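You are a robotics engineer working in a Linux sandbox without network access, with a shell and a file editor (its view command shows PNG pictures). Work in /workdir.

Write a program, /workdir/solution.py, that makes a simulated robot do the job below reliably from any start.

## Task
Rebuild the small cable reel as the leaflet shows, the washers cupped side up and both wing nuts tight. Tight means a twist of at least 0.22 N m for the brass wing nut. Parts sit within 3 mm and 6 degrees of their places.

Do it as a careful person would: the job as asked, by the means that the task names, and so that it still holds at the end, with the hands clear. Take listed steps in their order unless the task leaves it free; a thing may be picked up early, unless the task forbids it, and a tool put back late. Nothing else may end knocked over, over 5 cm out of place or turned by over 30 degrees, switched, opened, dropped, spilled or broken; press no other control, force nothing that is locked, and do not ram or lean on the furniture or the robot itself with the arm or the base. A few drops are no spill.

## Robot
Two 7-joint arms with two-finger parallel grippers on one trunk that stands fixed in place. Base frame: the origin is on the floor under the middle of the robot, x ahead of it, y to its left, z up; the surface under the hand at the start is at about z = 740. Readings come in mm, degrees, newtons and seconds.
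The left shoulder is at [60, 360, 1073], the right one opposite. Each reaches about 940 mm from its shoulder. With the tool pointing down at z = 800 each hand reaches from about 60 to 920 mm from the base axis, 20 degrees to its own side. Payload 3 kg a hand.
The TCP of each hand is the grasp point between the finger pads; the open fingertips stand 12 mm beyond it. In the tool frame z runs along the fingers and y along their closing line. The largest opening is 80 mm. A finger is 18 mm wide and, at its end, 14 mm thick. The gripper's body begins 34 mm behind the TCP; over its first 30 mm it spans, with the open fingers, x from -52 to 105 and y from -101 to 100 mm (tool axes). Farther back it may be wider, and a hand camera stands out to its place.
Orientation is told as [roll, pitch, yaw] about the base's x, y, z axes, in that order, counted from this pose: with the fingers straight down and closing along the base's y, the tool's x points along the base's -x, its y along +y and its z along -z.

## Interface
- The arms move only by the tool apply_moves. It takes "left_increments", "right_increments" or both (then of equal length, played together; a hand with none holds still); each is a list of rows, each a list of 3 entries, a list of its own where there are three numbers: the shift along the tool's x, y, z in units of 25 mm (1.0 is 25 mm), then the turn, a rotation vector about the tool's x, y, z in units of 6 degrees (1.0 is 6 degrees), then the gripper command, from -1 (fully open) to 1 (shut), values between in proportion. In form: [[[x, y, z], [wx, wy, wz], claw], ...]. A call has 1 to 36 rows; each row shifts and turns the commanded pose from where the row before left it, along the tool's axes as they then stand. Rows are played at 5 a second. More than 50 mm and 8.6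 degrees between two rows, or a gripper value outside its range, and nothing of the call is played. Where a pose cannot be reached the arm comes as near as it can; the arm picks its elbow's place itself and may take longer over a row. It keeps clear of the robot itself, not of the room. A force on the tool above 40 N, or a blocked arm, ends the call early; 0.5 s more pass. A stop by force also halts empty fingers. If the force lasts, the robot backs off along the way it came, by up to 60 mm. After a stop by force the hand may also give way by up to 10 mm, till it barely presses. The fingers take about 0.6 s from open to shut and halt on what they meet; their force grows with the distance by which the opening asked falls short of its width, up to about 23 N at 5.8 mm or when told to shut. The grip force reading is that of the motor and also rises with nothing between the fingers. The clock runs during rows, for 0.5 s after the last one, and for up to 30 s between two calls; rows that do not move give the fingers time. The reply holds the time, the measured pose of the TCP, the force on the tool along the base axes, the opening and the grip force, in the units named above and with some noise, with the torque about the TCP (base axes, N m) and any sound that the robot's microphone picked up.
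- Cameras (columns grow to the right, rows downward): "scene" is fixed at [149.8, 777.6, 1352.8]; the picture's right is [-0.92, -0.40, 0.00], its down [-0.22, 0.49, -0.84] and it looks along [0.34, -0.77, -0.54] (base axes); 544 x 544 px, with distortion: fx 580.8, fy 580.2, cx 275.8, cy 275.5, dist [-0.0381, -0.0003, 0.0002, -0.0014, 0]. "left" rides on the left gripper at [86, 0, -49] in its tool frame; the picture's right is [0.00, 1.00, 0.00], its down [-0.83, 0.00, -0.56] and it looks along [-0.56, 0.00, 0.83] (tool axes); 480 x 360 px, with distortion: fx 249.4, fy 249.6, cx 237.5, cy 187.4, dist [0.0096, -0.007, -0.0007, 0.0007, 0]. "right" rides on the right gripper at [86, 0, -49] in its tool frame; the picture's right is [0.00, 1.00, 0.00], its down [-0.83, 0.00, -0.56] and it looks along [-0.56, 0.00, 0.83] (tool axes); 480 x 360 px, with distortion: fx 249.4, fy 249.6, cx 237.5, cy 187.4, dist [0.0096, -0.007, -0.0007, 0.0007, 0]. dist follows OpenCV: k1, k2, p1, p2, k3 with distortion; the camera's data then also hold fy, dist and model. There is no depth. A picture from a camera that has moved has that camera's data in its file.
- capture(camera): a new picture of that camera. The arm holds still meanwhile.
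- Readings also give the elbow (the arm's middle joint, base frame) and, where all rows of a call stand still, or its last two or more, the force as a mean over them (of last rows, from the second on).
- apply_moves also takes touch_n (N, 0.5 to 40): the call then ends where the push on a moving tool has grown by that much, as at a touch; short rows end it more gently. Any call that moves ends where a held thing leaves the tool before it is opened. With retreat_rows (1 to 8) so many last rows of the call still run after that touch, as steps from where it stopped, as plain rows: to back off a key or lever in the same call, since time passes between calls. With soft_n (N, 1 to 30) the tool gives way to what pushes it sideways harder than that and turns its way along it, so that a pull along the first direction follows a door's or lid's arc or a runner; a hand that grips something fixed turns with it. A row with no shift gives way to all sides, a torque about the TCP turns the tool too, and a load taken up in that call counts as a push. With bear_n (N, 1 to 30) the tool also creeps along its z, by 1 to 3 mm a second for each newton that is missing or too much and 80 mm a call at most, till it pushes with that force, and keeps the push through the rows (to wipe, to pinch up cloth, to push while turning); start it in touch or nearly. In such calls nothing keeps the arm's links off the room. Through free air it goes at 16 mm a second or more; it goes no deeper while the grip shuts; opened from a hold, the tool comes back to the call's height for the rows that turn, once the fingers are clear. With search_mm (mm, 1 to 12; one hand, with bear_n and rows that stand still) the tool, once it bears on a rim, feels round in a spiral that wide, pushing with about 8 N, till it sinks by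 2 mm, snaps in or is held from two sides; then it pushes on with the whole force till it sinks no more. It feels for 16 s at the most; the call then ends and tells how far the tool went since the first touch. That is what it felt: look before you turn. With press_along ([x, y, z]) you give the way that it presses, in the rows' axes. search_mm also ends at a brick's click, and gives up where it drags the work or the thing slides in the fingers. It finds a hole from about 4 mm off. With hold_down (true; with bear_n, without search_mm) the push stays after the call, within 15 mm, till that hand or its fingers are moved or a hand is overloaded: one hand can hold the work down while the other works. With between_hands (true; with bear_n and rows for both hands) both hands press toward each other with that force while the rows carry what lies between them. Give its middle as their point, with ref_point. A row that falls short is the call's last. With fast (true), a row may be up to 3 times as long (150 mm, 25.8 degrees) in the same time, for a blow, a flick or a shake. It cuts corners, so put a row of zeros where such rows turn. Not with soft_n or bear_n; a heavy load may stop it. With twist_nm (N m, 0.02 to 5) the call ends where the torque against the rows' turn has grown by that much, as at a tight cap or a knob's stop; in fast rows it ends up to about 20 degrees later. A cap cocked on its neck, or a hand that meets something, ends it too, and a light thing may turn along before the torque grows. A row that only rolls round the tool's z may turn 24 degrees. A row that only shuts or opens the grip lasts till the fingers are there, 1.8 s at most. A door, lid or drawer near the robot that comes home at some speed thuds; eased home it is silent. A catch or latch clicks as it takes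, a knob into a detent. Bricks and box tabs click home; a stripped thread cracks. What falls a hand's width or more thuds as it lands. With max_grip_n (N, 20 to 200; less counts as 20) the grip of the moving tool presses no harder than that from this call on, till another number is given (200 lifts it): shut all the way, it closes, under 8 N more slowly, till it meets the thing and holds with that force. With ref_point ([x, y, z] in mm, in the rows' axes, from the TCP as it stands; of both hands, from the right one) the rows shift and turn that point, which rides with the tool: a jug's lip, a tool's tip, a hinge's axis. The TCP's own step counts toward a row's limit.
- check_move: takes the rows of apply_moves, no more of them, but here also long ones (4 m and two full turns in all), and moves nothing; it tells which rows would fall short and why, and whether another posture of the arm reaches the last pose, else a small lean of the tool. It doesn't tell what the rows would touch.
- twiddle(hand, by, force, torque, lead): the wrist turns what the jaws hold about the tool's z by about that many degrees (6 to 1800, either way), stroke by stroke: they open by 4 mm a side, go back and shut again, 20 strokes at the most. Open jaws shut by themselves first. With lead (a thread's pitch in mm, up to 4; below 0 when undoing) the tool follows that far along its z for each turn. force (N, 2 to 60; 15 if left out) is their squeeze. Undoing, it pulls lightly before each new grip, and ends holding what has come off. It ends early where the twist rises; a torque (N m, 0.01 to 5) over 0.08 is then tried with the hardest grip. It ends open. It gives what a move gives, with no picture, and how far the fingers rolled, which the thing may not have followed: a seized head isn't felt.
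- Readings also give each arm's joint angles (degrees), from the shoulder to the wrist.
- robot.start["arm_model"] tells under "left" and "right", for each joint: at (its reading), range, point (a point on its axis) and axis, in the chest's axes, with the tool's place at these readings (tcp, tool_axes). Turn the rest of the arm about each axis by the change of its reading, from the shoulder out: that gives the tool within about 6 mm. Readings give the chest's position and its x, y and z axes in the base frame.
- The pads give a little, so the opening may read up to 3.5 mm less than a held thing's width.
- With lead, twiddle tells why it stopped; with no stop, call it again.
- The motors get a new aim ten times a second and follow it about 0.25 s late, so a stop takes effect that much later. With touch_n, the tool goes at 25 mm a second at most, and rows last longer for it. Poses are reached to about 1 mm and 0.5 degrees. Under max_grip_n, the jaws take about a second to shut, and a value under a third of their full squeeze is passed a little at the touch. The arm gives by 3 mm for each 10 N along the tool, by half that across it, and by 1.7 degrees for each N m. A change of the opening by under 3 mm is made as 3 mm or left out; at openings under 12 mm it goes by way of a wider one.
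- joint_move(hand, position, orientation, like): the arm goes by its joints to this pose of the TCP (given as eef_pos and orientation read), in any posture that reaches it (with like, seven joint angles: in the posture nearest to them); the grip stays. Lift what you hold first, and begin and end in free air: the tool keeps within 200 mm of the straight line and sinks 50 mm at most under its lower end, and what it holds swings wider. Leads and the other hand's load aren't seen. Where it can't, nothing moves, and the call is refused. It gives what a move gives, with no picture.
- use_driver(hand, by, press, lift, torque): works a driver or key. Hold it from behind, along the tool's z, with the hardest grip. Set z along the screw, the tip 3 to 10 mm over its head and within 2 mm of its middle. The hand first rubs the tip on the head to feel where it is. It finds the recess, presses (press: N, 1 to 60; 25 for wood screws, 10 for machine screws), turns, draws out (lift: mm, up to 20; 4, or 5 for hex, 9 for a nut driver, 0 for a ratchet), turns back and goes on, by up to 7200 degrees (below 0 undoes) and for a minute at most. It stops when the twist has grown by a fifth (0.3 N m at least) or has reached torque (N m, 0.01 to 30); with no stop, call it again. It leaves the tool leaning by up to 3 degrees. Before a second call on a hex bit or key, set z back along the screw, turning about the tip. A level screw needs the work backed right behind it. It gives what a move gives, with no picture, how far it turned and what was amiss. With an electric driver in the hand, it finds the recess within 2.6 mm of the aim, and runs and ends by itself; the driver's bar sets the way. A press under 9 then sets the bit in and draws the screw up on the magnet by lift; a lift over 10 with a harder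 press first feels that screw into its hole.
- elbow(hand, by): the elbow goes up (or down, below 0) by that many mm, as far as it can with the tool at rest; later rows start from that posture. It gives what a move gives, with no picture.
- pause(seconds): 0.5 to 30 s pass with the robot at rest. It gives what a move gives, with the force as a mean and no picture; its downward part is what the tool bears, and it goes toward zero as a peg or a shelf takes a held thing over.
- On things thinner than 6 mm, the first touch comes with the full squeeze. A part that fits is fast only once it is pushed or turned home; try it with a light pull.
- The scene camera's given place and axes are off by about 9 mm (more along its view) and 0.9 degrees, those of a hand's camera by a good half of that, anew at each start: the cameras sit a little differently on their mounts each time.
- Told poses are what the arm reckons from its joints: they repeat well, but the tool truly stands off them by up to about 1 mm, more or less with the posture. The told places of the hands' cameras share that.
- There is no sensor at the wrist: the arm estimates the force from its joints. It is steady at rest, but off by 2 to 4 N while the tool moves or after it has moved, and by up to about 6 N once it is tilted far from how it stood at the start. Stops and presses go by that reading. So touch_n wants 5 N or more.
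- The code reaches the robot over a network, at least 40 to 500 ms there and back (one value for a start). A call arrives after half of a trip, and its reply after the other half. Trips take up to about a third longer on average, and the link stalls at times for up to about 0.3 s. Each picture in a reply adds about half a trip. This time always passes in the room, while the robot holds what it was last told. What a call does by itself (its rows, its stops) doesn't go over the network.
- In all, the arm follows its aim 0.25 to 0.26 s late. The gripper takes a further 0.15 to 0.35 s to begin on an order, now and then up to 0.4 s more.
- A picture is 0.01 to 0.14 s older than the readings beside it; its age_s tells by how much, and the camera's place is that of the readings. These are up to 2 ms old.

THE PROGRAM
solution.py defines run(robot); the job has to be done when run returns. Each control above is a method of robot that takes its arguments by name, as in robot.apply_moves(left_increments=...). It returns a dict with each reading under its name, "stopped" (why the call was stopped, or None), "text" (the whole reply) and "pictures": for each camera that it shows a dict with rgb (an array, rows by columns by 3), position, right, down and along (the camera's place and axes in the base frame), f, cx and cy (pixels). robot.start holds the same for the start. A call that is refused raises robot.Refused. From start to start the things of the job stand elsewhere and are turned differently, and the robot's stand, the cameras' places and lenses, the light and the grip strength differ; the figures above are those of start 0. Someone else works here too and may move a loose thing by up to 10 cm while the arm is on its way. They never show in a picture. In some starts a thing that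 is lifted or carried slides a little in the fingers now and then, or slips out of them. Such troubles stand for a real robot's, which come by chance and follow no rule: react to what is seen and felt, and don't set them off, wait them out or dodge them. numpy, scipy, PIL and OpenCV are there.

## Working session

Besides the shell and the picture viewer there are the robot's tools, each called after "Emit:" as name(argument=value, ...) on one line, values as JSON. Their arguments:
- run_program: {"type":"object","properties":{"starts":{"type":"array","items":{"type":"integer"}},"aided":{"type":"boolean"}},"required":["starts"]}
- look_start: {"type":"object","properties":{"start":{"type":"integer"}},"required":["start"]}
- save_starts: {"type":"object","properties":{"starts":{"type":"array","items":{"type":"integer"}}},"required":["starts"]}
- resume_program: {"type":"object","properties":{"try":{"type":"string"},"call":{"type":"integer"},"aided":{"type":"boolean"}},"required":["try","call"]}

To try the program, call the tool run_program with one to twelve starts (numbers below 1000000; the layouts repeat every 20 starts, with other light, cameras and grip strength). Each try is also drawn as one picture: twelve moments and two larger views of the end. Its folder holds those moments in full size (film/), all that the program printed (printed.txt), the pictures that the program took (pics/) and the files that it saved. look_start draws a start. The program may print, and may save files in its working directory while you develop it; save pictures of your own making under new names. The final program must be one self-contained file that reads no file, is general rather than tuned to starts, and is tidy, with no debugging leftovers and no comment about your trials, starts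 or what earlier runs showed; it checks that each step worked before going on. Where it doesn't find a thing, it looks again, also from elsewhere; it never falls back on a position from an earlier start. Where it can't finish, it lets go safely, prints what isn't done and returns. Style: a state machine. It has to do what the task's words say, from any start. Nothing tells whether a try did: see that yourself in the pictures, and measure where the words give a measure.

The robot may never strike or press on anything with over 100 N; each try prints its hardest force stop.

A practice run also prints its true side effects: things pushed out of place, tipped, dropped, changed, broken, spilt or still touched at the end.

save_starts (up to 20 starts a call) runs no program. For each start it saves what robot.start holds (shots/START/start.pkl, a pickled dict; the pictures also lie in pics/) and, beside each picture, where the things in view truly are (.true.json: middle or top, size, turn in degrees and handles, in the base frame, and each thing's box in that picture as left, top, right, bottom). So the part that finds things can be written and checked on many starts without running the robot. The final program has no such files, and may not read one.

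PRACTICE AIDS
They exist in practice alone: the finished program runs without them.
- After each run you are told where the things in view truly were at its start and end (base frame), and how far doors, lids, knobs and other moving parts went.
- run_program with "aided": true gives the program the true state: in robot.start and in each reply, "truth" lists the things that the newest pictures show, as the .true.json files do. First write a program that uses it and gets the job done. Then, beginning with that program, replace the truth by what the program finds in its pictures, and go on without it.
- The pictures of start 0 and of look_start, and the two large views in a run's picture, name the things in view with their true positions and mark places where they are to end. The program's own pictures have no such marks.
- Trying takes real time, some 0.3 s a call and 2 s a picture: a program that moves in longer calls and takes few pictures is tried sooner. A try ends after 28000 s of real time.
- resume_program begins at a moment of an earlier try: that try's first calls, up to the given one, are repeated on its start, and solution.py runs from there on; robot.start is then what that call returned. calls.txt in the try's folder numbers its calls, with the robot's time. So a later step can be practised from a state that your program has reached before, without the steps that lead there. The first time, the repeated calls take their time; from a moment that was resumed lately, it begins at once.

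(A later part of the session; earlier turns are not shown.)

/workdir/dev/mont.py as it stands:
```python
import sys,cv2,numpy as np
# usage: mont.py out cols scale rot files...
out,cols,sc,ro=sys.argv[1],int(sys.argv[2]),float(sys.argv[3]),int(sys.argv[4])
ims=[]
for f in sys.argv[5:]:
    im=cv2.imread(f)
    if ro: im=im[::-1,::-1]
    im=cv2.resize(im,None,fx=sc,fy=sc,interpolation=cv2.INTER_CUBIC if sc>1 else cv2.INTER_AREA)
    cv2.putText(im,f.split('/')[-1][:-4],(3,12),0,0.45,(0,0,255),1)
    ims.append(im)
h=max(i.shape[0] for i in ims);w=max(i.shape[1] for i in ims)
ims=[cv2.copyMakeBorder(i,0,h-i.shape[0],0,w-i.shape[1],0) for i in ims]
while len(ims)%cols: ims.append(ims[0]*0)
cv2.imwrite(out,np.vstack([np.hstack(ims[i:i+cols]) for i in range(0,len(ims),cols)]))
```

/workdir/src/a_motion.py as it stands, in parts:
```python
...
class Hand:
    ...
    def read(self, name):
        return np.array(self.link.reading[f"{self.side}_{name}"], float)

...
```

View /workdir/m2.png

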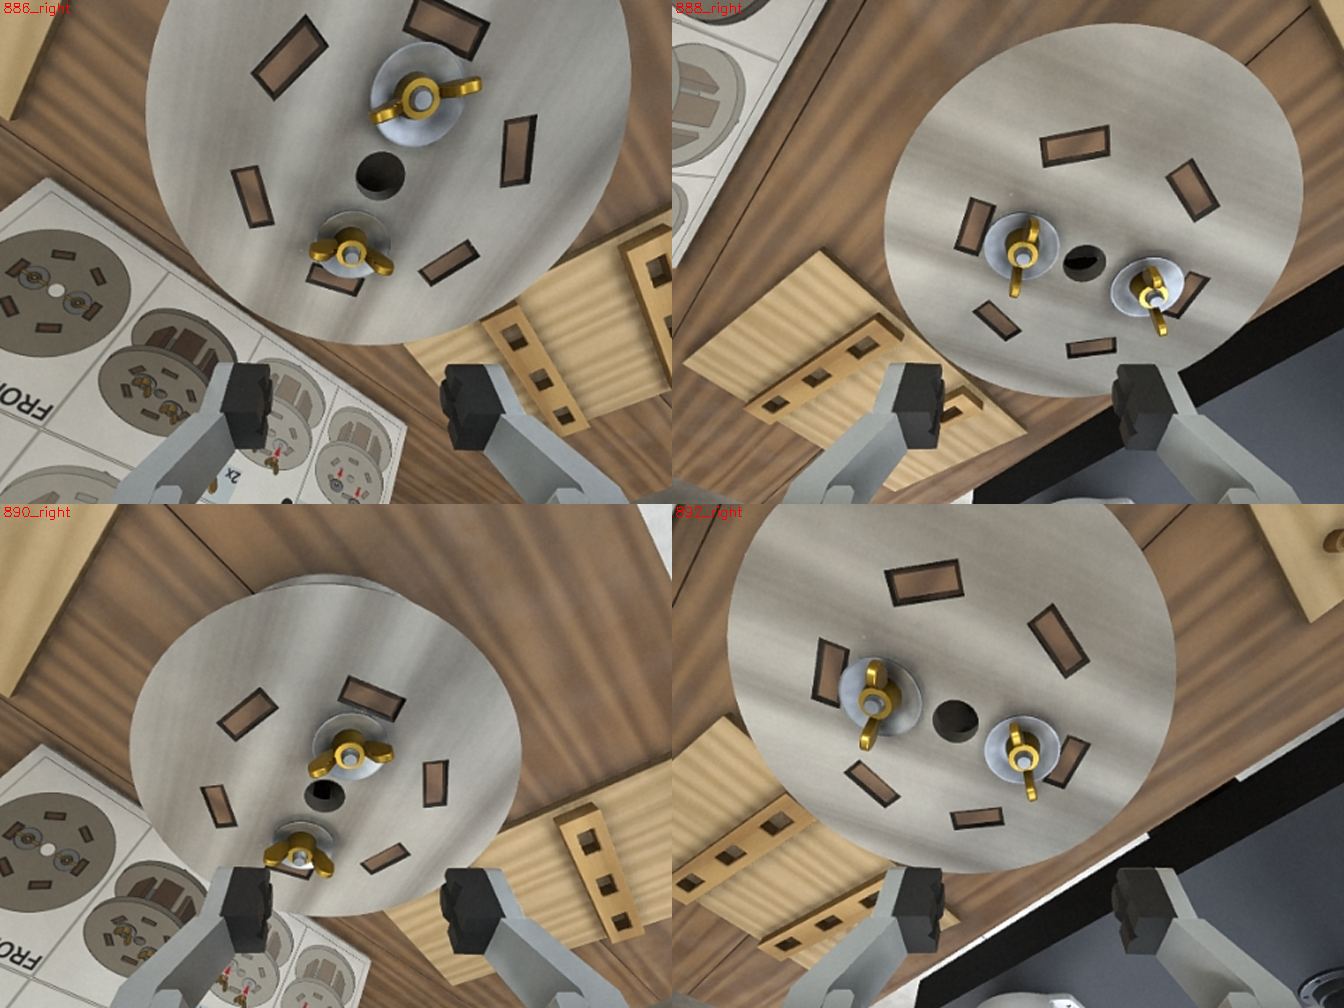

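View /workdir/m.png

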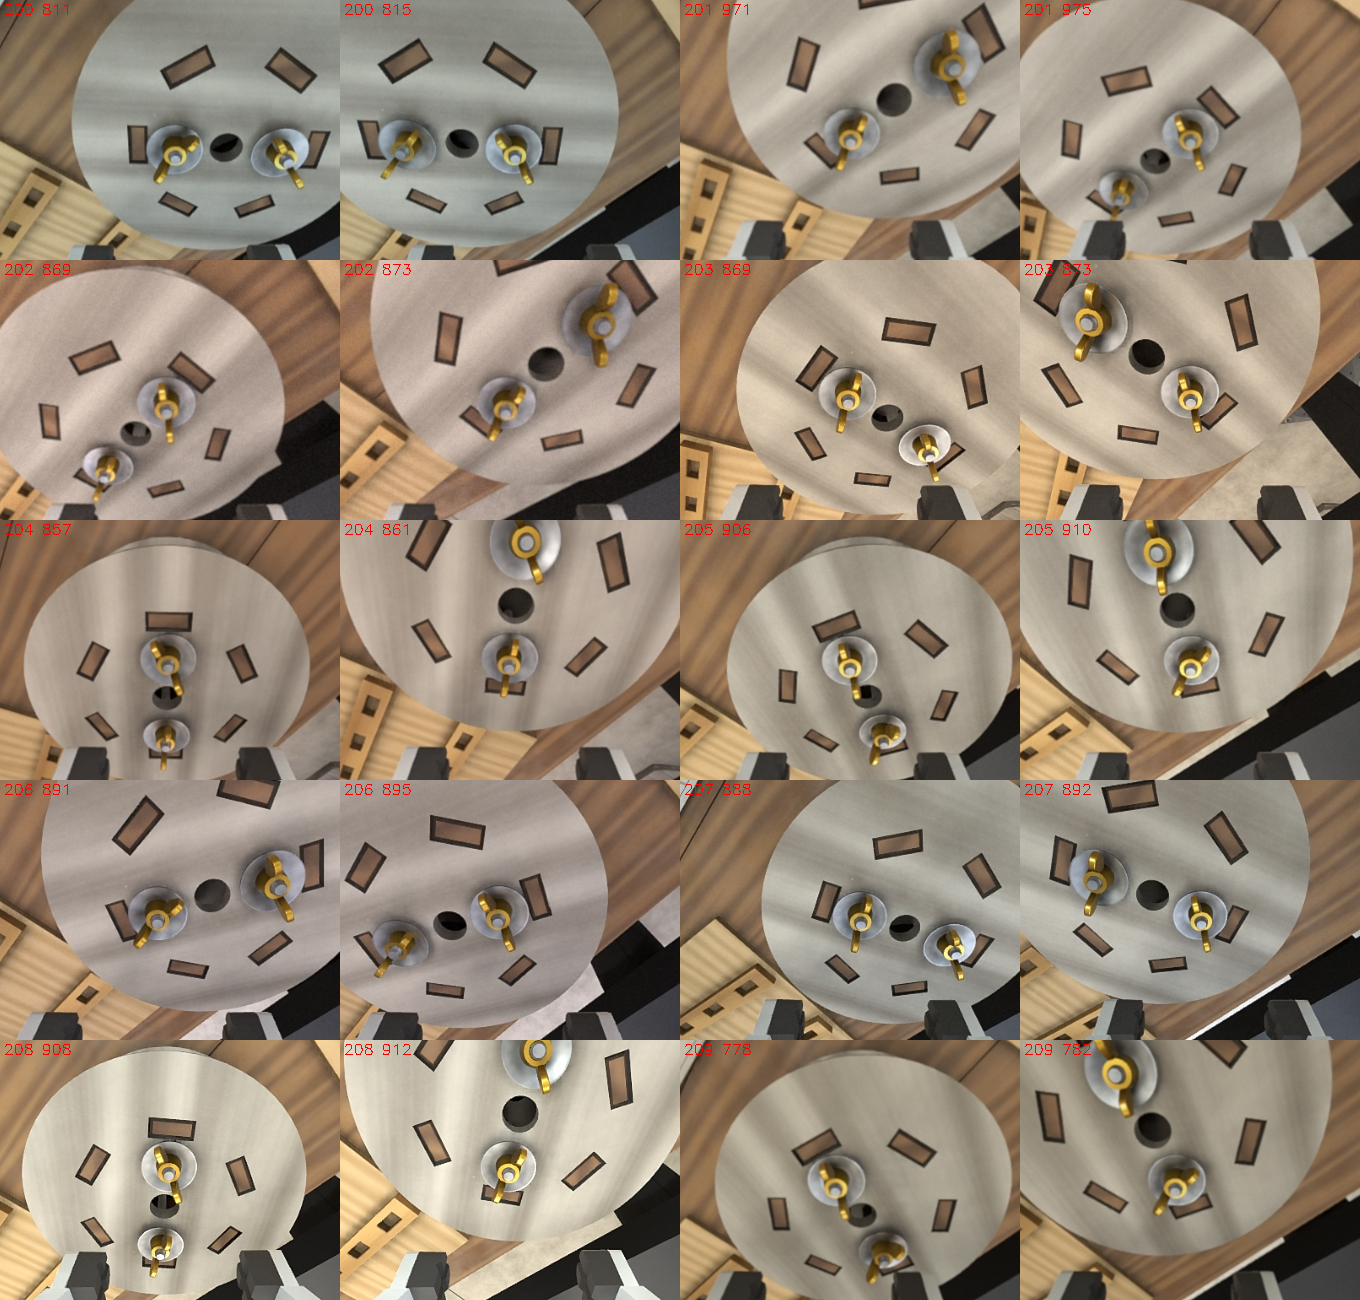

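Emit:
run_program(starts=[210,211,212,213,214,215,216,217,218,219])

```text
start 210: the program ran to its end; ended at 1735 s after 970 calls; force stops 0; side effects: none; picture: runs/067_start210/film.png
truly, at the start (base frame, mm): bolted reel flange middle [745.0, 25.0, 803.0], turned -67.0 degrees; reel stave middle [659.0, 376.0, 801.0], turned 14.0 degrees; reel stave middle [676.0, 310.0, 801.0], turned 14.0 degrees; reel stave middle [692.0, 244.0, 801.0], turned 14.0 degrees; reel stave middle [776.0, 405.0, 801.0], turned 14.0 degrees; reel stave middle [792.0, 339.0, 801.0], turned 14.0 degrees; reel stave middle [808.0, 273.0, 801.0], turned 14.0 degrees; loose reel flange middle [777.0, -260.0, 790.0], turned -90.0 degrees; cupped washer middle [620.0, -178.0, 761.0], turned -90.0 degrees; cupped washer middle [620.0, -230.0, 761.0], turned -90.0 degrees; brass wing nut middle [711.0, -376.0, 748.0], turned -149.0 degrees; brass wing nut middle [654.0, -353.0, 757.0], turned 107.0 degrees; flange board middle [732.0, -260.0, 762.0], turned -90.0 degrees; stave board middle [734.0, 324.0, 750.0], turned -76.0 degrees
truly, at the end (base frame, mm): bolted reel flange middle [714.0, 38.0, 803.0], turned -115.0 degrees; reel stave middle [681.0, 86.0, 797.0], turned -55.0 degrees; reel stave middle [772.0, 43.0, 797.0], turned -175.0 degrees; reel stave middle [689.0, -13.0, 797.0], turned -115.0 degrees; reel stave middle [656.0, 34.0, 797.0], turned 5.0 degrees; reel stave middle [739.0, 91.0, 797.0], turned -115.0 degrees; reel stave middle [747.0, -9.0, 797.0], turned -55.0 degrees; loose reel flange middle [714.0, 39.0, 843.0], turned -115.0 degrees; cupped washer middle [729.0, 70.0, 851.0], turned -157.0 degrees; cupped washer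 middle [699.0, 7.0, 851.0], turned 169.0 degrees; brass wing nut middle [729.0, 69.0, 861.0], turned -104.0 degrees; brass wing nut middle [699.0, 8.0, 861.0], turned -90.0 degrees; flange board middle [732.0, -260.0, 762.0], turned -90.0 degrees; stave board middle [734.0, 324.0, 750.0], turned -76.0 degrees
take_stave: the left hand did not get through: stopped in row 4 (left hand): the held thing left the tool; the commanded pose is now the measured one
check_staves: the left hand did not get through: stopped in row 10 (left hand): the held thing left the tool; the commanded pose is now the measured one
take_nut: the fingers met something over the wing nut
take_nut: the right hand did not get through: stopped in row 5 (right hand): the held thing left the tool; the commanded pose is now the measured one
set_nut: the right hand did not get through: stopped in row 5 (right hand): the held thing left the tool; the commanded pose is now the measured one
The reel is rebuilt and both wing nuts are tight.

start 211: the program ran to its end; ended at 1405 s after 806 calls; force stops 0; side effects: none; picture: runs/067_start211/film.png
truly, at the start (base frame, mm): bolted reel flange middle [506.0, 104.0, 803.0], turned 116.0 degrees; reel stave middle [426.0, 449.0, 801.0], turned -2.0 degrees; reel stave middle [424.0, 381.0, 801.0], turned -2.0 degrees; reel stave middle [421.0, 313.0, 801.0], turned -2.0 degrees; reel stave middle [546.0, 444.0, 801.0], turned -2.0 degrees; reel stave middle [543.0, 376.0, 801.0], turned -2.0 degrees; reel stave middle [541.0, 308.0, 801.0], turned -2.0 degrees; loose reel flange middle [547.0, -195.0, 790.0], turned -91.0 degrees; cupped washer middle [392.0, -110.0, 761.0], turned -91.0 degrees; cupped washer middle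 [391.0, -162.0, 761.0], turned -91.0 degrees; brass wing nut middle [468.0, -285.0, 757.0], turned 73.0 degrees; brass wing nut middle [397.0, -250.0, 757.0], turned -20.0 degrees; flange board middle [502.0, -194.0, 762.0], turned -91.0 degrees; stave board middle [483.0, 379.0, 750.0], turned -92.0 degrees; leaflet middle [804.0, 115.0, 873.0], turned -97.0 degrees
truly, at the end (base frame, mm): bolted reel flange middle [506.0, 118.0, 803.0], turned 93.0 degrees; reel stave middle [457.0, 87.0, 797.0], turned 33.0 degrees; reel stave middle [503.0, 176.0, 797.0], turned -87.0 degrees; reel stave middle [558.0, 92.0, 797.0], turned 153.0 degrees; reel stave middle [455.0, 145.0, 797.0], turned -27.0 degrees; reel stave middle [555.0, 150.0, 797.0], turned -147.0 degrees; reel stave middle [510.0, 60.0, 797.0], turned -87.0 degrees; loose reel flange middle [506.0, 118.0, 843.0], turned -87.0 degrees; cupped washer middle [504.0, 152.0, 851.0], turned -133.0 degrees; cupped washer middle [508.0, 84.0, 851.0], turned -128.0 degrees; brass wing nut middle [508.0, 84.0, 861.0], turned -34.0 degrees; brass wing nut middle [505.0, 152.0, 861.0], turned -93.0 degrees; flange board middle [508.0, -193.0, 762.0], turned -91.0 degrees; stave board middle [483.0, 379.0, 750.0], turned -92.0 degrees
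The reel is rebuilt and both wing nuts are tight.

start 212: the program ran to its end; ended at 1212 s after 780 calls; force stops 0; side effects: none; picture: runs/067_start212/film.png
truly, at the start (base frame, mm): bolted reel flange middle [425.0, 27.0, 803.0], turned 19.0 degrees; reel stave middle [431.0, 363.0, 801.0], turned 8.0 degrees; reel stave middle [441.0, 295.0, 801.0], turned 8.0 degrees; reel stave middle [450.0, 228.0, 801.0], turned 8.0 degrees; reel stave middle [550.0, 379.0, 801.0], turned 8.0 degrees; reel stave middle [559.0, 312.0, 801.0], turned 8.0 degrees; reel stave middle [569.0, 245.0, 801.0], turned 8.0 degrees; loose reel flange middle [564.0, -256.0, 790.0], turned -88.0 degrees; cupped washer middle [404.0, -179.0, 761.0], turned -88.0 degrees; cupped washer middle [406.0, -231.0, 761.0], turned -88.0 degrees; brass wing nut middle [461.0, -317.0, 757.0], turned -77.0 degrees; brass wing nut middle [425.0, -365.0, 757.0], turned -104.0 degrees; stave board middle [500.0, 304.0, 750.0], turned -82.0 degrees; leaflet middle [806.0, -11.0, 873.0], turned -85.0 degrees; flange board middle [519.0, -257.0, 762.0], turned -88.0 degrees
truly, at the end (base frame, mm): bolted reel flange middle [416.0, 26.0, 803.0], turned 17.0 degrees; reel stave middle [403.0, -30.0, 797.0], turned -102.0 degrees; reel stave middle [373.0, 65.0, 797.0], turned -43.0 degrees; reel stave middle [471.0, 43.0, 797.0], turned -163.0 degrees; reel stave middle [458.0, -13.0, 797.0], turned 137.0 degrees; reel stave middle [360.0, 8.0, 797.0], turned 17.0 degrees; reel stave middle [428.0, 83.0, 797.0], turned -103.0 degrees; loose reel flange middle [416.0, 26.0, 843.0], turned -162.0 degrees; cupped washer middle [384.0, 16.0, 851.0], turned -101.0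 degrees; cupped washer middle [448.0, 37.0, 851.0], turned -105.0 degrees; brass wing nut middle [448.0, 36.0, 861.0], turned -69.0 degrees; brass wing nut middle [383.0, 16.0, 861.0], turned -9.0 degrees; flange board middle [519.0, -257.0, 762.0], turned -88.0 degrees; stave board middle [500.0, 304.0, 750.0], turned -82.0 degrees
The reel is rebuilt and both wing nuts are tight.

start 213: the program ran to its end; ended at 1357 s after 779 calls; force stops 0; side effects: none; picture: runs/067_start213/film.png
truly, at the start (base frame, mm): bolted reel flange middle [541.0, 10.0, 803.0], turned -174.0 degrees; reel stave middle [504.0, 387.0, 801.0], turned -3.0 degrees; reel stave middle [501.0, 319.0, 801.0], turned -3.0 degrees; reel stave middle [498.0, 251.0, 801.0], turned -3.0 degrees; reel stave middle [624.0, 382.0, 801.0], turned -3.0 degrees; reel stave middle [621.0, 314.0, 801.0], turned -3.0 degrees; reel stave middle [618.0, 246.0, 801.0], turned -3.0 degrees; loose reel flange middle [578.0, -236.0, 790.0], turned -85.0 degrees; cupped washer middle [414.0, -167.0, 761.0], turned -85.0 degrees; cupped washer middle [419.0, -219.0, 761.0], turned -85.0 degrees; brass wing nut middle [423.0, -275.0, 762.0], turned 5.0 degrees; brass wing nut middle [428.0, -329.0, 762.0], turned 5.0 degrees; flange board middle [533.0, -240.0, 762.0], turned -85.0 degrees; leaflet middle [820.0, -41.0, 873.0], turned -86.0 degrees; stave board middle [561.0, 317.0, 750.0], turned -93.0 degrees
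truly, at the end (base frame, mm): bolted reel flange middle [378.0, -21.0, 803.0], turned -176.0 degrees; reel stave middle [354.0, -73.0, 797.0], turned -116.0 degrees; reel stave middle [346.0, 27.0, 797.0], turned -56.0 degrees; reel stave middle [436.0, -17.0, 797.0], turned -176.0 degrees; reel stave middle [411.0, -69.0, 797.0], turned 124.0 degrees; reel stave middle [320.0, -26.0, 797.0], turned 4.0 degrees; reel stave middle [403.0, 31.0, 797.0], turned -116.0 degrees; loose reel flange middle [378.0, -21.0, 843.0], turned -176.0 degrees; cupped washer middle [345.0, -23.0, 851.0], turned -112.0 degrees; cupped washer middle [413.0, -18.0, 851.0], turned -101.0 degrees; brass wing nut middle [412.0, -19.0, 861.0], turned -58.0 degrees; brass wing nut middle [522.0, 7.0, 748.0], turned -59.0 degrees; flange board middle [533.0, -240.0, 762.0], turned -85.0 degrees; stave board middle [561.0, 317.0, 750.0], turned -93.0 degrees
take_stave: the left hand did not get through: stopped in row 4 (left hand): the held thing left the tool; the commanded pose is now the measured one
set_stave: the left hand did not get through: stopped in row 7 (left hand): the held thing left the tool; the commanded pose is now the measured one
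set_nut: the right hand did not get through: stopped in row 11 (right hand): the held thing left the tool; the commanded pose is now the measured one
Not done: 1 wing nut(s) to tighten, 1 last check to pass

start 214: the program ran to its end; ended at 1203 s after 722 calls; force stops 0; side effects: none; picture: runs/067_start214/film.png
truly, at the start (base frame, mm): bolted reel flange middle [620.0, -7.0, 803.0], turned -171.0 degrees; reel stave middle [560.0, 320.0, 801.0], turned 2.0 degrees; reel stave middle [563.0, 252.0, 801.0], turned 2.0 degrees; reel stave middle [566.0, 184.0, 801.0], turned 2.0 degrees; reel stave middle [680.0, 324.0, 801.0], turned 2.0 degrees; reel stave middle [683.0, 256.0, 801.0], turned 2.0 degrees; reel stave middle [686.0, 188.0, 801.0], turned 2.0 degrees; loose reel flange middle [670.0, -259.0, 790.0], turned -90.0 degrees; cupped washer middle [513.0, -178.0, 761.0], turned -90.0 degrees; cupped washer middle [513.0, -230.0, 761.0], turned -90.0 degrees; brass wing nut middle [560.0, -293.0, 757.0], turned -76.0 degrees; brass wing nut middle [513.0, -340.0, 762.0], turned 0.0 degrees; flange board middle [625.0, -259.0, 762.0], turned -90.0 degrees; leaflet middle [944.0, -114.0, 873.0], turned -79.0 degrees; stave board middle [623.0, 254.0, 750.0], turned -88.0 degrees
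truly, at the end (base frame, mm): bolted reel flange middle [626.0, 6.0, 803.0], turned -175.0 degrees; reel stave middle [601.0, -46.0, 797.0], turned -115.0 degrees; reel stave middle [592.0, 54.0, 797.0], turned -55.0 degrees; reel stave middle [683.0, 12.0, 797.0], turned -175.0 degrees; reel stave middle [659.0, -41.0, 797.0], turned -55.0 degrees; reel stave middle [568.0, 1.0, 797.0], turned 5.0 degrees; reel stave middle [650.0, 59.0, 797.0], turned -115.0 degrees; loose reel flange middle [625.0, 7.0, 843.0], turned -175.0 degrees; cupped washer middle [592.0, 3.0, 851.0], turned -114.0 degrees; cupped washer middle [659.0, 9.0, 851.0], turned -108.0 degrees; brass wing nut middle [659.0, 9.0, 861.0], turned -76.0 degrees; brass wing nut middle [592.0, 3.0, 861.0], turned -42.0 degrees; flange board middle [625.0, -259.0, 762.0], turned -90.0 degrees; stave board middle [623.0, 254.0, 750.0], turned -88.0 degrees
take_stave: the left hand did not get through: stopped in row 4 (left hand): the held thing left the tool; the commanded pose is now the measured one
The reel is rebuilt and both wing nuts are tight.

start 215: the program ran to its end; ended at 1367 s after 745 calls; force stops 1, the hardest at 40 N; side effects: none; picture: runs/067_start215/film.png
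truly, at the start (base frame, mm): bolted reel flange middle [454.0, -19.0, 803.0], turned 108.0 degrees; reel stave middle [364.0, 325.0, 801.0], turned 1.0 degrees; reel stave middle [364.0, 257.0, 801.0], turned 1.0 degrees; reel stave middle [365.0, 189.0, 801.0], turned 1.0 degrees; reel stave middle [484.0, 326.0, 801.0], turned 1.0 degrees; reel stave middle [484.0, 258.0, 801.0], turned 1.0 degrees; reel stave middle [485.0, 190.0, 801.0], turned 1.0 degrees; loose reel flange middle [506.0, -303.0, 790.0], turned -97.0 degrees; cupped washer middle [361.0, -201.0, 761.0], turned -97.0 degrees; cupped washer middle [354.0, -253.0, 761.0], turned -97.0 degrees; brass wing nut middle [370.0, -405.0, 748.0], turned 80.0 degrees; brass wing nut middle [418.0, -393.0, 757.0], turned 8.0 degrees; stave board middle [424.0, 258.0, 750.0], turned -89.0 degrees; flange board middle [461.0, -297.0, 762.0], turned -97.0 degrees; leaflet middle [755.0, -31.0, 873.0], turned -91.0 degrees
truly, at the end (base frame, mm): bolted reel flange middle [455.0, -23.0, 803.0], turned 102.0 degrees; reel stave middle [412.0, -62.0, 797.0], turned 42.0 degrees; reel stave middle [443.0, 33.0, 797.0], turned -78.0 degrees; reel stave middle [510.0, -41.0, 797.0], turned 162.0 degrees; reel stave middle [400.0, -5.0, 797.0], turned -18.0 degrees; reel stave middle [498.0, 16.0, 797.0], turned -138.0 degrees; reel stave middle [467.0, -80.0, 797.0], turned -78.0 degrees; loose reel flange middle [455.0, -23.0, 843.0], turned -78.0 degrees; cupped washer middle [448.0, 10.0, 851.0], turned -120.0 degrees; cupped washer middle [461.0, -56.0, 851.0], turned -114.0 degrees; brass wing nut middle [448.0, 10.0, 861.0], turned -84.0 degrees; brass wing nut middle [462.0, -56.0, 861.0], turned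 -15.0 degrees; flange board middle [461.0, -297.0, 762.0], turned -97.0 degrees; stave board middle [424.0, 258.0, 750.0], turned -89.0 degrees; leaflet middle [755.0, -31.0, 873.0], turned -91.0 degrees
The reel is rebuilt and both wing nuts are tight.

start 216: the program ran to its end; ended at 1426 s after 940 calls; force stops 0; side effects: none; picture: runs/067_start216/film.png
truly, at the start (base frame, mm): bolted reel flange middle [385.0, -83.0, 803.0], turned -62.0 degrees; reel stave middle [394.0, 295.0, 801.0], turned -8.0 degrees; reel stave middle [384.0, 227.0, 801.0], turned -8.0 degrees; reel stave middle [375.0, 160.0, 801.0], turned -8.0 degrees; reel stave middle [513.0, 277.0, 801.0], turned -8.0 degrees; reel stave middle [503.0, 210.0, 801.0], turned -8.0 degrees; reel stave middle [493.0, 143.0, 801.0], turned -8.0 degrees; loose reel flange middle [510.0, -349.0, 790.0], turned -89.0 degrees; cupped washer middle [351.0, -271.0, 761.0], turned -89.0 degrees; cupped washer middle [352.0, -323.0, 761.0], turned -89.0 degrees; brass wing nut middle [349.0, -445.0, 757.0], turned 157.0 degrees; brass wing nut middle [415.0, -442.0, 757.0], turned 168.0 degrees; flange board middle [465.0, -350.0, 762.0], turned -89.0 degrees; stave board middle [444.0, 219.0, 750.0], turned -98.0 degrees; leaflet middle [733.0, -9.0, 873.0], turned -91.0 degrees
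truly, at the end (base frame, mm): bolted reel flange middle [386.0, -78.0, 803.0], turned -72.0 degrees; reel stave middle [330.0, -66.0, 797.0], turned -12.0 degrees; reel stave middle [425.0, -35.0, 797.0], turned -132.0 degrees; reel stave middle [404.0, -133.0, 797.0], turned 108.0 degrees; reel stave middle [348.0, -121.0, 797.0], turned -132.0 degrees; reel stave middle [368.0, -23.0, 797.0], turned -72.0 degrees; reel stave middle [443.0, -90.0, 797.0], turned 168.0 degrees; loose reel flange middle [386.0, -78.0, 843.0], turned -72.0 degrees; cupped washer middle [376.0, -46.0, 851.0], turned -104.0 degrees; cupped washer middle [397.0, -110.0, 851.0], turned -93.0 degrees; brass wing nut middle [376.0, -45.0, 861.0], turned -80.0 degrees; brass wing nut middle [397.0, -110.0, 861.0], turned -39.0 degrees; flange board middle [463.0, -352.0, 762.0], turned -89.0 degrees; stave board middle [444.0, 219.0, 750.0], turned -98.0 degrees; leaflet middle [733.0, -9.0, 873.0], turned -91.0 degrees
take_nut: the fingers met something over the wing nut
lay_nut: the right hand did not get through: stopped in row 14 (right hand): the held thing left the tool; the commanded pose is now the measured one
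The reel is rebuilt and both wing nuts are tight.

start 217: the program ran to its end; ended at 1293 s after 742 calls; force stops 0; side effects: none; picture: runs/067_start217/film.png
truly, at the start (base frame, mm): bolted reel flange middle [502.0, 104.0, 803.0], turned 116.0 degrees; reel stave middle [442.0, 454.0, 801.0], turned -1.0 degrees; reel stave middle [441.0, 386.0, 801.0], turned -1.0 degrees; reel stave middle [439.0, 318.0, 801.0], turned -1.0 degrees; reel stave middle [562.0, 452.0, 801.0], turned -1.0 degrees; reel stave middle [561.0, 384.0, 801.0], turned -1.0 degrees; reel stave middle [559.0, 316.0, 801.0], turned -1.0 degrees; loose reel flange middle [531.0, -185.0, 790.0], turned -87.0 degrees; cupped washer middle [369.0, -112.0, 761.0], turned -87.0 degrees; cupped washer middle [372.0, -164.0, 761.0], turned -87.0 degrees; brass wing nut middle [483.0, -308.0, 748.0], turned 80.0 degrees; brass wing nut middle [420.0, -263.0, 757.0], turned 67.0 degrees; stave board middle [501.0, 385.0, 750.0], turned -91.0 degrees; flange board middle [486.0, -187.0, 762.0], turned -87.0 degrees; leaflet middle [802.0, 108.0, 873.0], turned -87.0 degrees
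truly, at the end (base frame, mm): bolted reel flange middle [502.0, 98.0, 803.0], turned 108.0 degrees; reel stave middle [463.0, 55.0, 797.0], turned 48.0 degrees; reel stave middle [484.0, 153.0, 797.0], turned -72.0 degrees; reel stave middle [559.0, 86.0, 797.0], turned 168.0 degrees; reel stave middle [445.0, 110.0, 797.0], turned -12.0 degrees; reel stave middle [541.0, 141.0, 797.0], turned -132.0 degrees; reel stave middle [519.0, 43.0, 797.0], turned -72.0 degrees; loose reel flange middle [502.0, 98.0, 843.0], turned -72.0 degrees; cupped washer middle [491.0, 131.0, 851.0], turned -106.0 degrees; cupped washer middle [512.0, 66.0, 851.0], turned -110.0 degrees; brass wing nut middle [492.0, 130.0, 861.0], turned -88.0 degrees; brass wing nut middle [513.0, 66.0, 861.0], turned -14.0 degrees; flange board middle [486.0, -187.0, 762.0], turned -87.0 degrees; stave board middle [501.0, 385.0, 750.0], turned -91.0 degrees
The reel is rebuilt and both wing nuts are tight.

start 218: the program ran to its end; ended at 1496 s after 858 calls; force stops 1, the hardest at 40 N; side effects: none; picture: runs/067_start218/film.png
truly, at the start (base frame, mm): bolted reel flange middle [483.0, -88.0, 803.0], turned 31.0 degrees; reel stave middle [359.0, 265.0, 801.0], turned 3.0 degrees; reel stave middle [363.0, 197.0, 801.0], turned 3.0 degrees; reel stave middle [366.0, 129.0, 801.0], turned 3.0 degrees; reel stave middle [479.0, 271.0, 801.0], turned 3.0 degrees; reel stave middle [482.0, 203.0, 801.0], turned 3.0 degrees; reel stave middle [486.0, 136.0, 801.0], turned 3.0 degrees; loose reel flange middle [476.0, -367.0, 790.0], turned -94.0 degrees; cupped washer middle [325.0, -274.0, 761.0], turned -94.0 degrees; cupped washer middle [321.0,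 -326.0, 761.0], turned -94.0 degrees; brass wing nut middle [439.0, -481.0, 748.0], turned -166.0 degrees; brass wing nut middle [339.0, -437.0, 757.0], turned 30.0 degrees; flange board middle [431.0, -364.0, 762.0], turned -94.0 degrees; stave board middle [422.0, 200.0, 750.0], turned -87.0 degrees; leaflet middle [756.0, 10.0, 873.0], turned -96.0 degrees
truly, at the end (base frame, mm): bolted reel flange middle [483.0, -85.0, 803.0], turned 19.0 degrees; reel stave middle [527.0, -123.0, 797.0], turned 140.0 degrees; reel stave middle [428.0, -104.0, 797.0], turned 20.0 degrees; reel stave middle [493.0, -28.0, 797.0], turned -101.0 degrees; reel stave middle [472.0, -142.0, 797.0], turned -101.0 degrees; reel stave middle [439.0, -47.0, 797.0], turned -41.0 degrees; reel stave middle [537.0, -66.0, 797.0], turned -160.0 degrees; loose reel flange middle [483.0, -85.0, 843.0], turned -160.0 degrees; cupped washer middle [451.0, -96.0, 851.0], turned -134.0 degrees; cupped washer middle [515.0, -73.0, 851.0], turned -110.0 degrees; brass wing nut middle [515.0, -74.0, 861.0], turned -97.0 degrees; brass wing nut middle [451.0, -96.0, 861.0], turned -34.0 degrees; flange board middle [431.0, -363.0, 762.0], turned -94.0 degrees; stave board middle [422.0, 200.0, 750.0], turned -87.0 degrees
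set_washer: the right hand did not get through: stopped in row 5 (right hand): the held thing left the tool; the commanded pose is now the measured one
The reel is rebuilt and both wing nuts are tight.

start 219: the program ran to its end; ended at 1314 s after 762 calls; force stops 0; side effects: none; picture: runs/067_start219/film.png
truly, at the start (base frame, mm): bolted reel flange middle [598.0, -18.0, 803.0], turned -18.0 degrees; reel stave middle [552.0, 354.0, 801.0], turned -1.0 degrees; reel stave middle [550.0, 286.0, 801.0], turned -1.0 degrees; reel stave middle [549.0, 218.0, 801.0], turned -1.0 degrees; reel stave middle [672.0, 351.0, 801.0], turned -1.0 degrees; reel stave middle [670.0, 283.0, 801.0], turned -1.0 degrees; reel stave middle [669.0, 215.0, 801.0], turned -1.0 degrees; loose reel flange middle [635.0, -360.0, 790.0], turned -110.0 degrees; cupped washer middle [514.0, -230.0, 761.0], turned -110.0 degrees; cupped washer middle [497.0, -279.0, 761.0], turned -110.0 degrees; brass wing nut middle [467.0, -403.0, 757.0], turned -49.0 degrees; brass wing nut middle [507.0, -424.0, 757.0], turned 99.0 degrees; stave board middle [610.0, 285.0, 750.0], turned -91.0 degrees; flange board middle [592.0, -344.0, 762.0], turned -110.0 degrees
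truly, at the end (base frame, mm): bolted reel flange middle [603.0, -20.0, 803.0], turned -20.0 degrees; reel stave middle [558.0, -58.0, 797.0], turned 40.0 degrees; reel stave middle [592.0, 37.0, 797.0], turned -80.0 degrees; reel stave middle [657.0, -40.0, 797.0], turned 160.0 degrees; reel stave middle [613.0, -77.0, 797.0], turned -80.0 degrees; reel stave middle [548.0, 0.0, 797.0], turned -20.0 degrees; reel stave middle [647.0, 17.0, 797.0], turned -140.0 degrees; loose reel flange middle [603.0, -20.0, 843.0], turned 160.0 degrees; cupped washer middle [571.0, -8.0, 851.0], turned -125.0 degrees; cupped washer middle [635.0, -31.0, 851.0], turned -120.0 degrees; brass wing nut middle [571.0, -9.0, 861.0], turned -19.0 degrees; brass wing nut middle [634.0, -32.0, 861.0], turned -85.0 degrees; flange board middle [592.0, -344.0, 762.0], turned -110.0 degrees; stave board middle [610.0, 285.0, 750.0], turned -91.0 degrees
The reel is rebuilt and both wing nuts are tight.
```

```bash
cd /workdir; head -3 runs/067_start213/calls.txt | cut -c1-250; wc -l runs/067_start213/calls.txt; grep -n "held thing\|left the tool" runs/067_start213/calls.txt | cut -c1-250; ls runs/067_start213/pics | grep png | sort -n | awk -F_ '$1>480' | tr '\n' ' '
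```

```text
1 2.2 s apply_moves
2 2.3 s capture
3 5.1 s apply_moves
779 runs/067_start213/calls.txt
488_right.png 490_right.png 499_right.png 504_right.png 510_right.png 512_right.png 517_right.png 519_right.png 521_right.png 523_right.png 525_right.png 527_right.png 529_right.png 531_right.png 539_right.png 541_right.png 543_right.png 545_right.png 547_right.png 550_right.png 552_right.png 557_right.png 563_right.png 565_right.png 567_right.png 569_right.png 580_right.png 582_right.png 584_right.png 586_right.png 599_right.png 601_right.png 603_right.png 606_right.png 609_right.png 619_right.png 621_right.png 623_right.png 626_right.png 629_right.png 642_right.png 644_right.png 646_right.png 649_right.png 652_right.png 663_right.png 665_right.png 667_right.png 669_right.png 671_right.png 684_right.png 686_right.png 688_right.png 690_right.png 693_right.png 703_right.png 705_right.png 707_right.png 710_right.png 714_right.png 727_right.png 729_right.png 731_right.png 734_right.png 745_right.png 747_right.png 749_right.png 751_right.png 764_right.png 766_right.png 768_right.png 770_right.png 772_right.png 783_right.png 785_right.png 787_right.png 789_right.png 802_right.png 804_right.png 806_right.png 809_right.png 820_right.png 822_right.png 824_right.png 827_right.png 
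```

View /workdir/runs/067_start213/film.png

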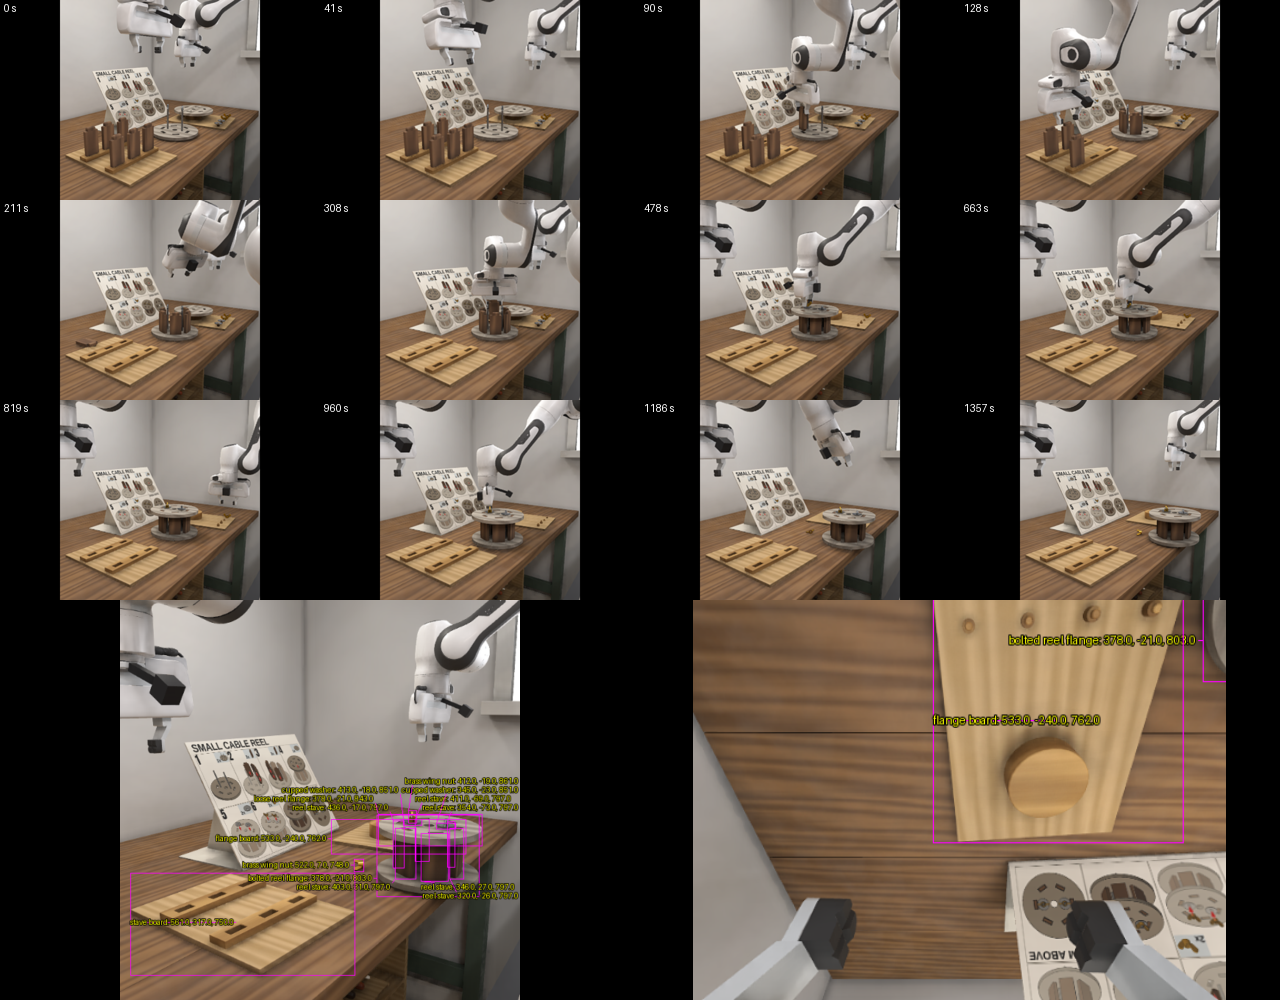

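```bash
cd /workdir; P=runs/067_start213/pics; python3 dev/mont.py m.png 5 0.56 0 $(for n in 539 545 547 552 557 563 567 569 580 584 586 599 601 603 606 609 619 623 626 629 642 646 649 652 663 665 667 669 671 684; do echo $P/${n}_right.png; done); python3 - <<'EOF'
import re
L=open('/workdir/runs/067_start213/calls.txt').read().splitlines()
print(' '.join(l.split()[0]+':'+l.split()[1]+l.split()[3][:3] for l in L[470:640]))
EOF
cat $P/603_right.json | head -30
```

```text
471:780.1app 472:780.2cap 473:781.4app 474:781.5cap 475:782.8app 476:782.9cap 477:784.2app 478:784.3cap 479:785.8app 480:785.9cap 481:787.1app 482:788.3app 483:789.5app 484:790.7app 485:792.9app 486:794.2app 487:798.3app 488:798.4cap 489:804.7app 490:804.8cap 491:808.1app 492:808.1cap 493:812.1app 494:812.2cap 495:815.6app 496:815.7cap 497:819.0app 498:819.0cap 499:820.9app 500:821.0cap 501:822.4app 502:825.5app 503:827.2app 504:829.0app 505:829.1cap 506:832.0app 507:833.2app 508:834.4app 509:836.6app 510:840.2app 511:840.2cap 512:846.5app 513:846.6cap 514:849.9app 515:850.0cap 516:853.9app 517:854.0cap 518:856.3app 519:857.7app 520:859.5app 521:863.9app 522:865.3app 523:866.5app 524:867.3app 525:870.1app 526:872.7app 527:872.8cap 528:879.1app 529:879.1cap 530:883.4app 531:883.5cap 532:887.2app 533:887.3cap 534:890.0app 535:891.6app 536:893.0app 537:894.6app 538:897.6app 539:898.8app 540:900.0app 541:901.2app 542:902.4app 543:906.4app 544:910.0app 545:910.1cap 546:916.4app 547:916.5cap 548:918.5app 549:918.5cap 550:922.4app 551:923.6elb 552:923.7cap 553:927.6app 554:928.8elb 555:928.8cap 556:931.9app 557:933.3app 558:935.1app 559:937.9app 560:939.3app 561:940.5app 562:941.3app 563:944.1app 564:948.1app 565:948.2cap 566:954.7app 567:954.8cap 568:957.3app 569:957.5cap 570:960.4app 571:960.5cap 572:964.2app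 573:965.1elb 574:965.2cap 575:968.1app 576:969.7app 577:970.6elb 578:972.0app 579:973.8app 580:976.8app 581:978.0app 582:979.2app 583:980.4app 584:981.6app 585:985.6app 586:989.2app 587:989.3cap 588:995.8app 589:995.9cap 590:998.4app 591:998.5cap 592:1001.1app 593:1002.3elb 594:1002.4cap 595:1006.3app 596:1007.5elb 597:1007.6cap 598:1012.8app 599:1014.2app 600:1015.8app 601:1018.6app 602:1020.0app 603:1021.2app 604:1022.0app 605:1024.8app 606:1031.0app 607:1031.1cap 608:1037.6app 609:1037.7cap 610:1040.2app 611:1040.3cap 612:1043.2app 613:1043.4cap 614:1047.0app 615:1047.1cap 616:1049.4app 617:1050.8app 618:1052.2app 619:1054.0app 620:1057.0app 621:1058.2app 622:1059.4app 623:1060.6app 624:1061.6app 625:1065.6app 626:1069.0app 627:1069.1cap 628:1075.6app 629:1075.7cap 630:1078.2app 631:1078.3cap 632:1080.9app 633:1081.0cap 634:1084.9app 635:1085.9elb 636:1086.0cap 637:1091.1app 638:1092.5app 639:1094.1app 640:1096.9app
{"position": [394.7, -272.8, 1172.4], "right": [-0.2568, 0.9665, 0.0038], "down": [0.9341, 0.2471, 0.2578], "along": [0.2482, 0.0697, -0.9662], "f": 249.4, "cx": 237.5, "cy": 187.4, "fy": 249.6, "dist": [0.0096, -0.007, -0.0007, 0.0007, 0], "model": "radial", "age_s": 0.025}
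```

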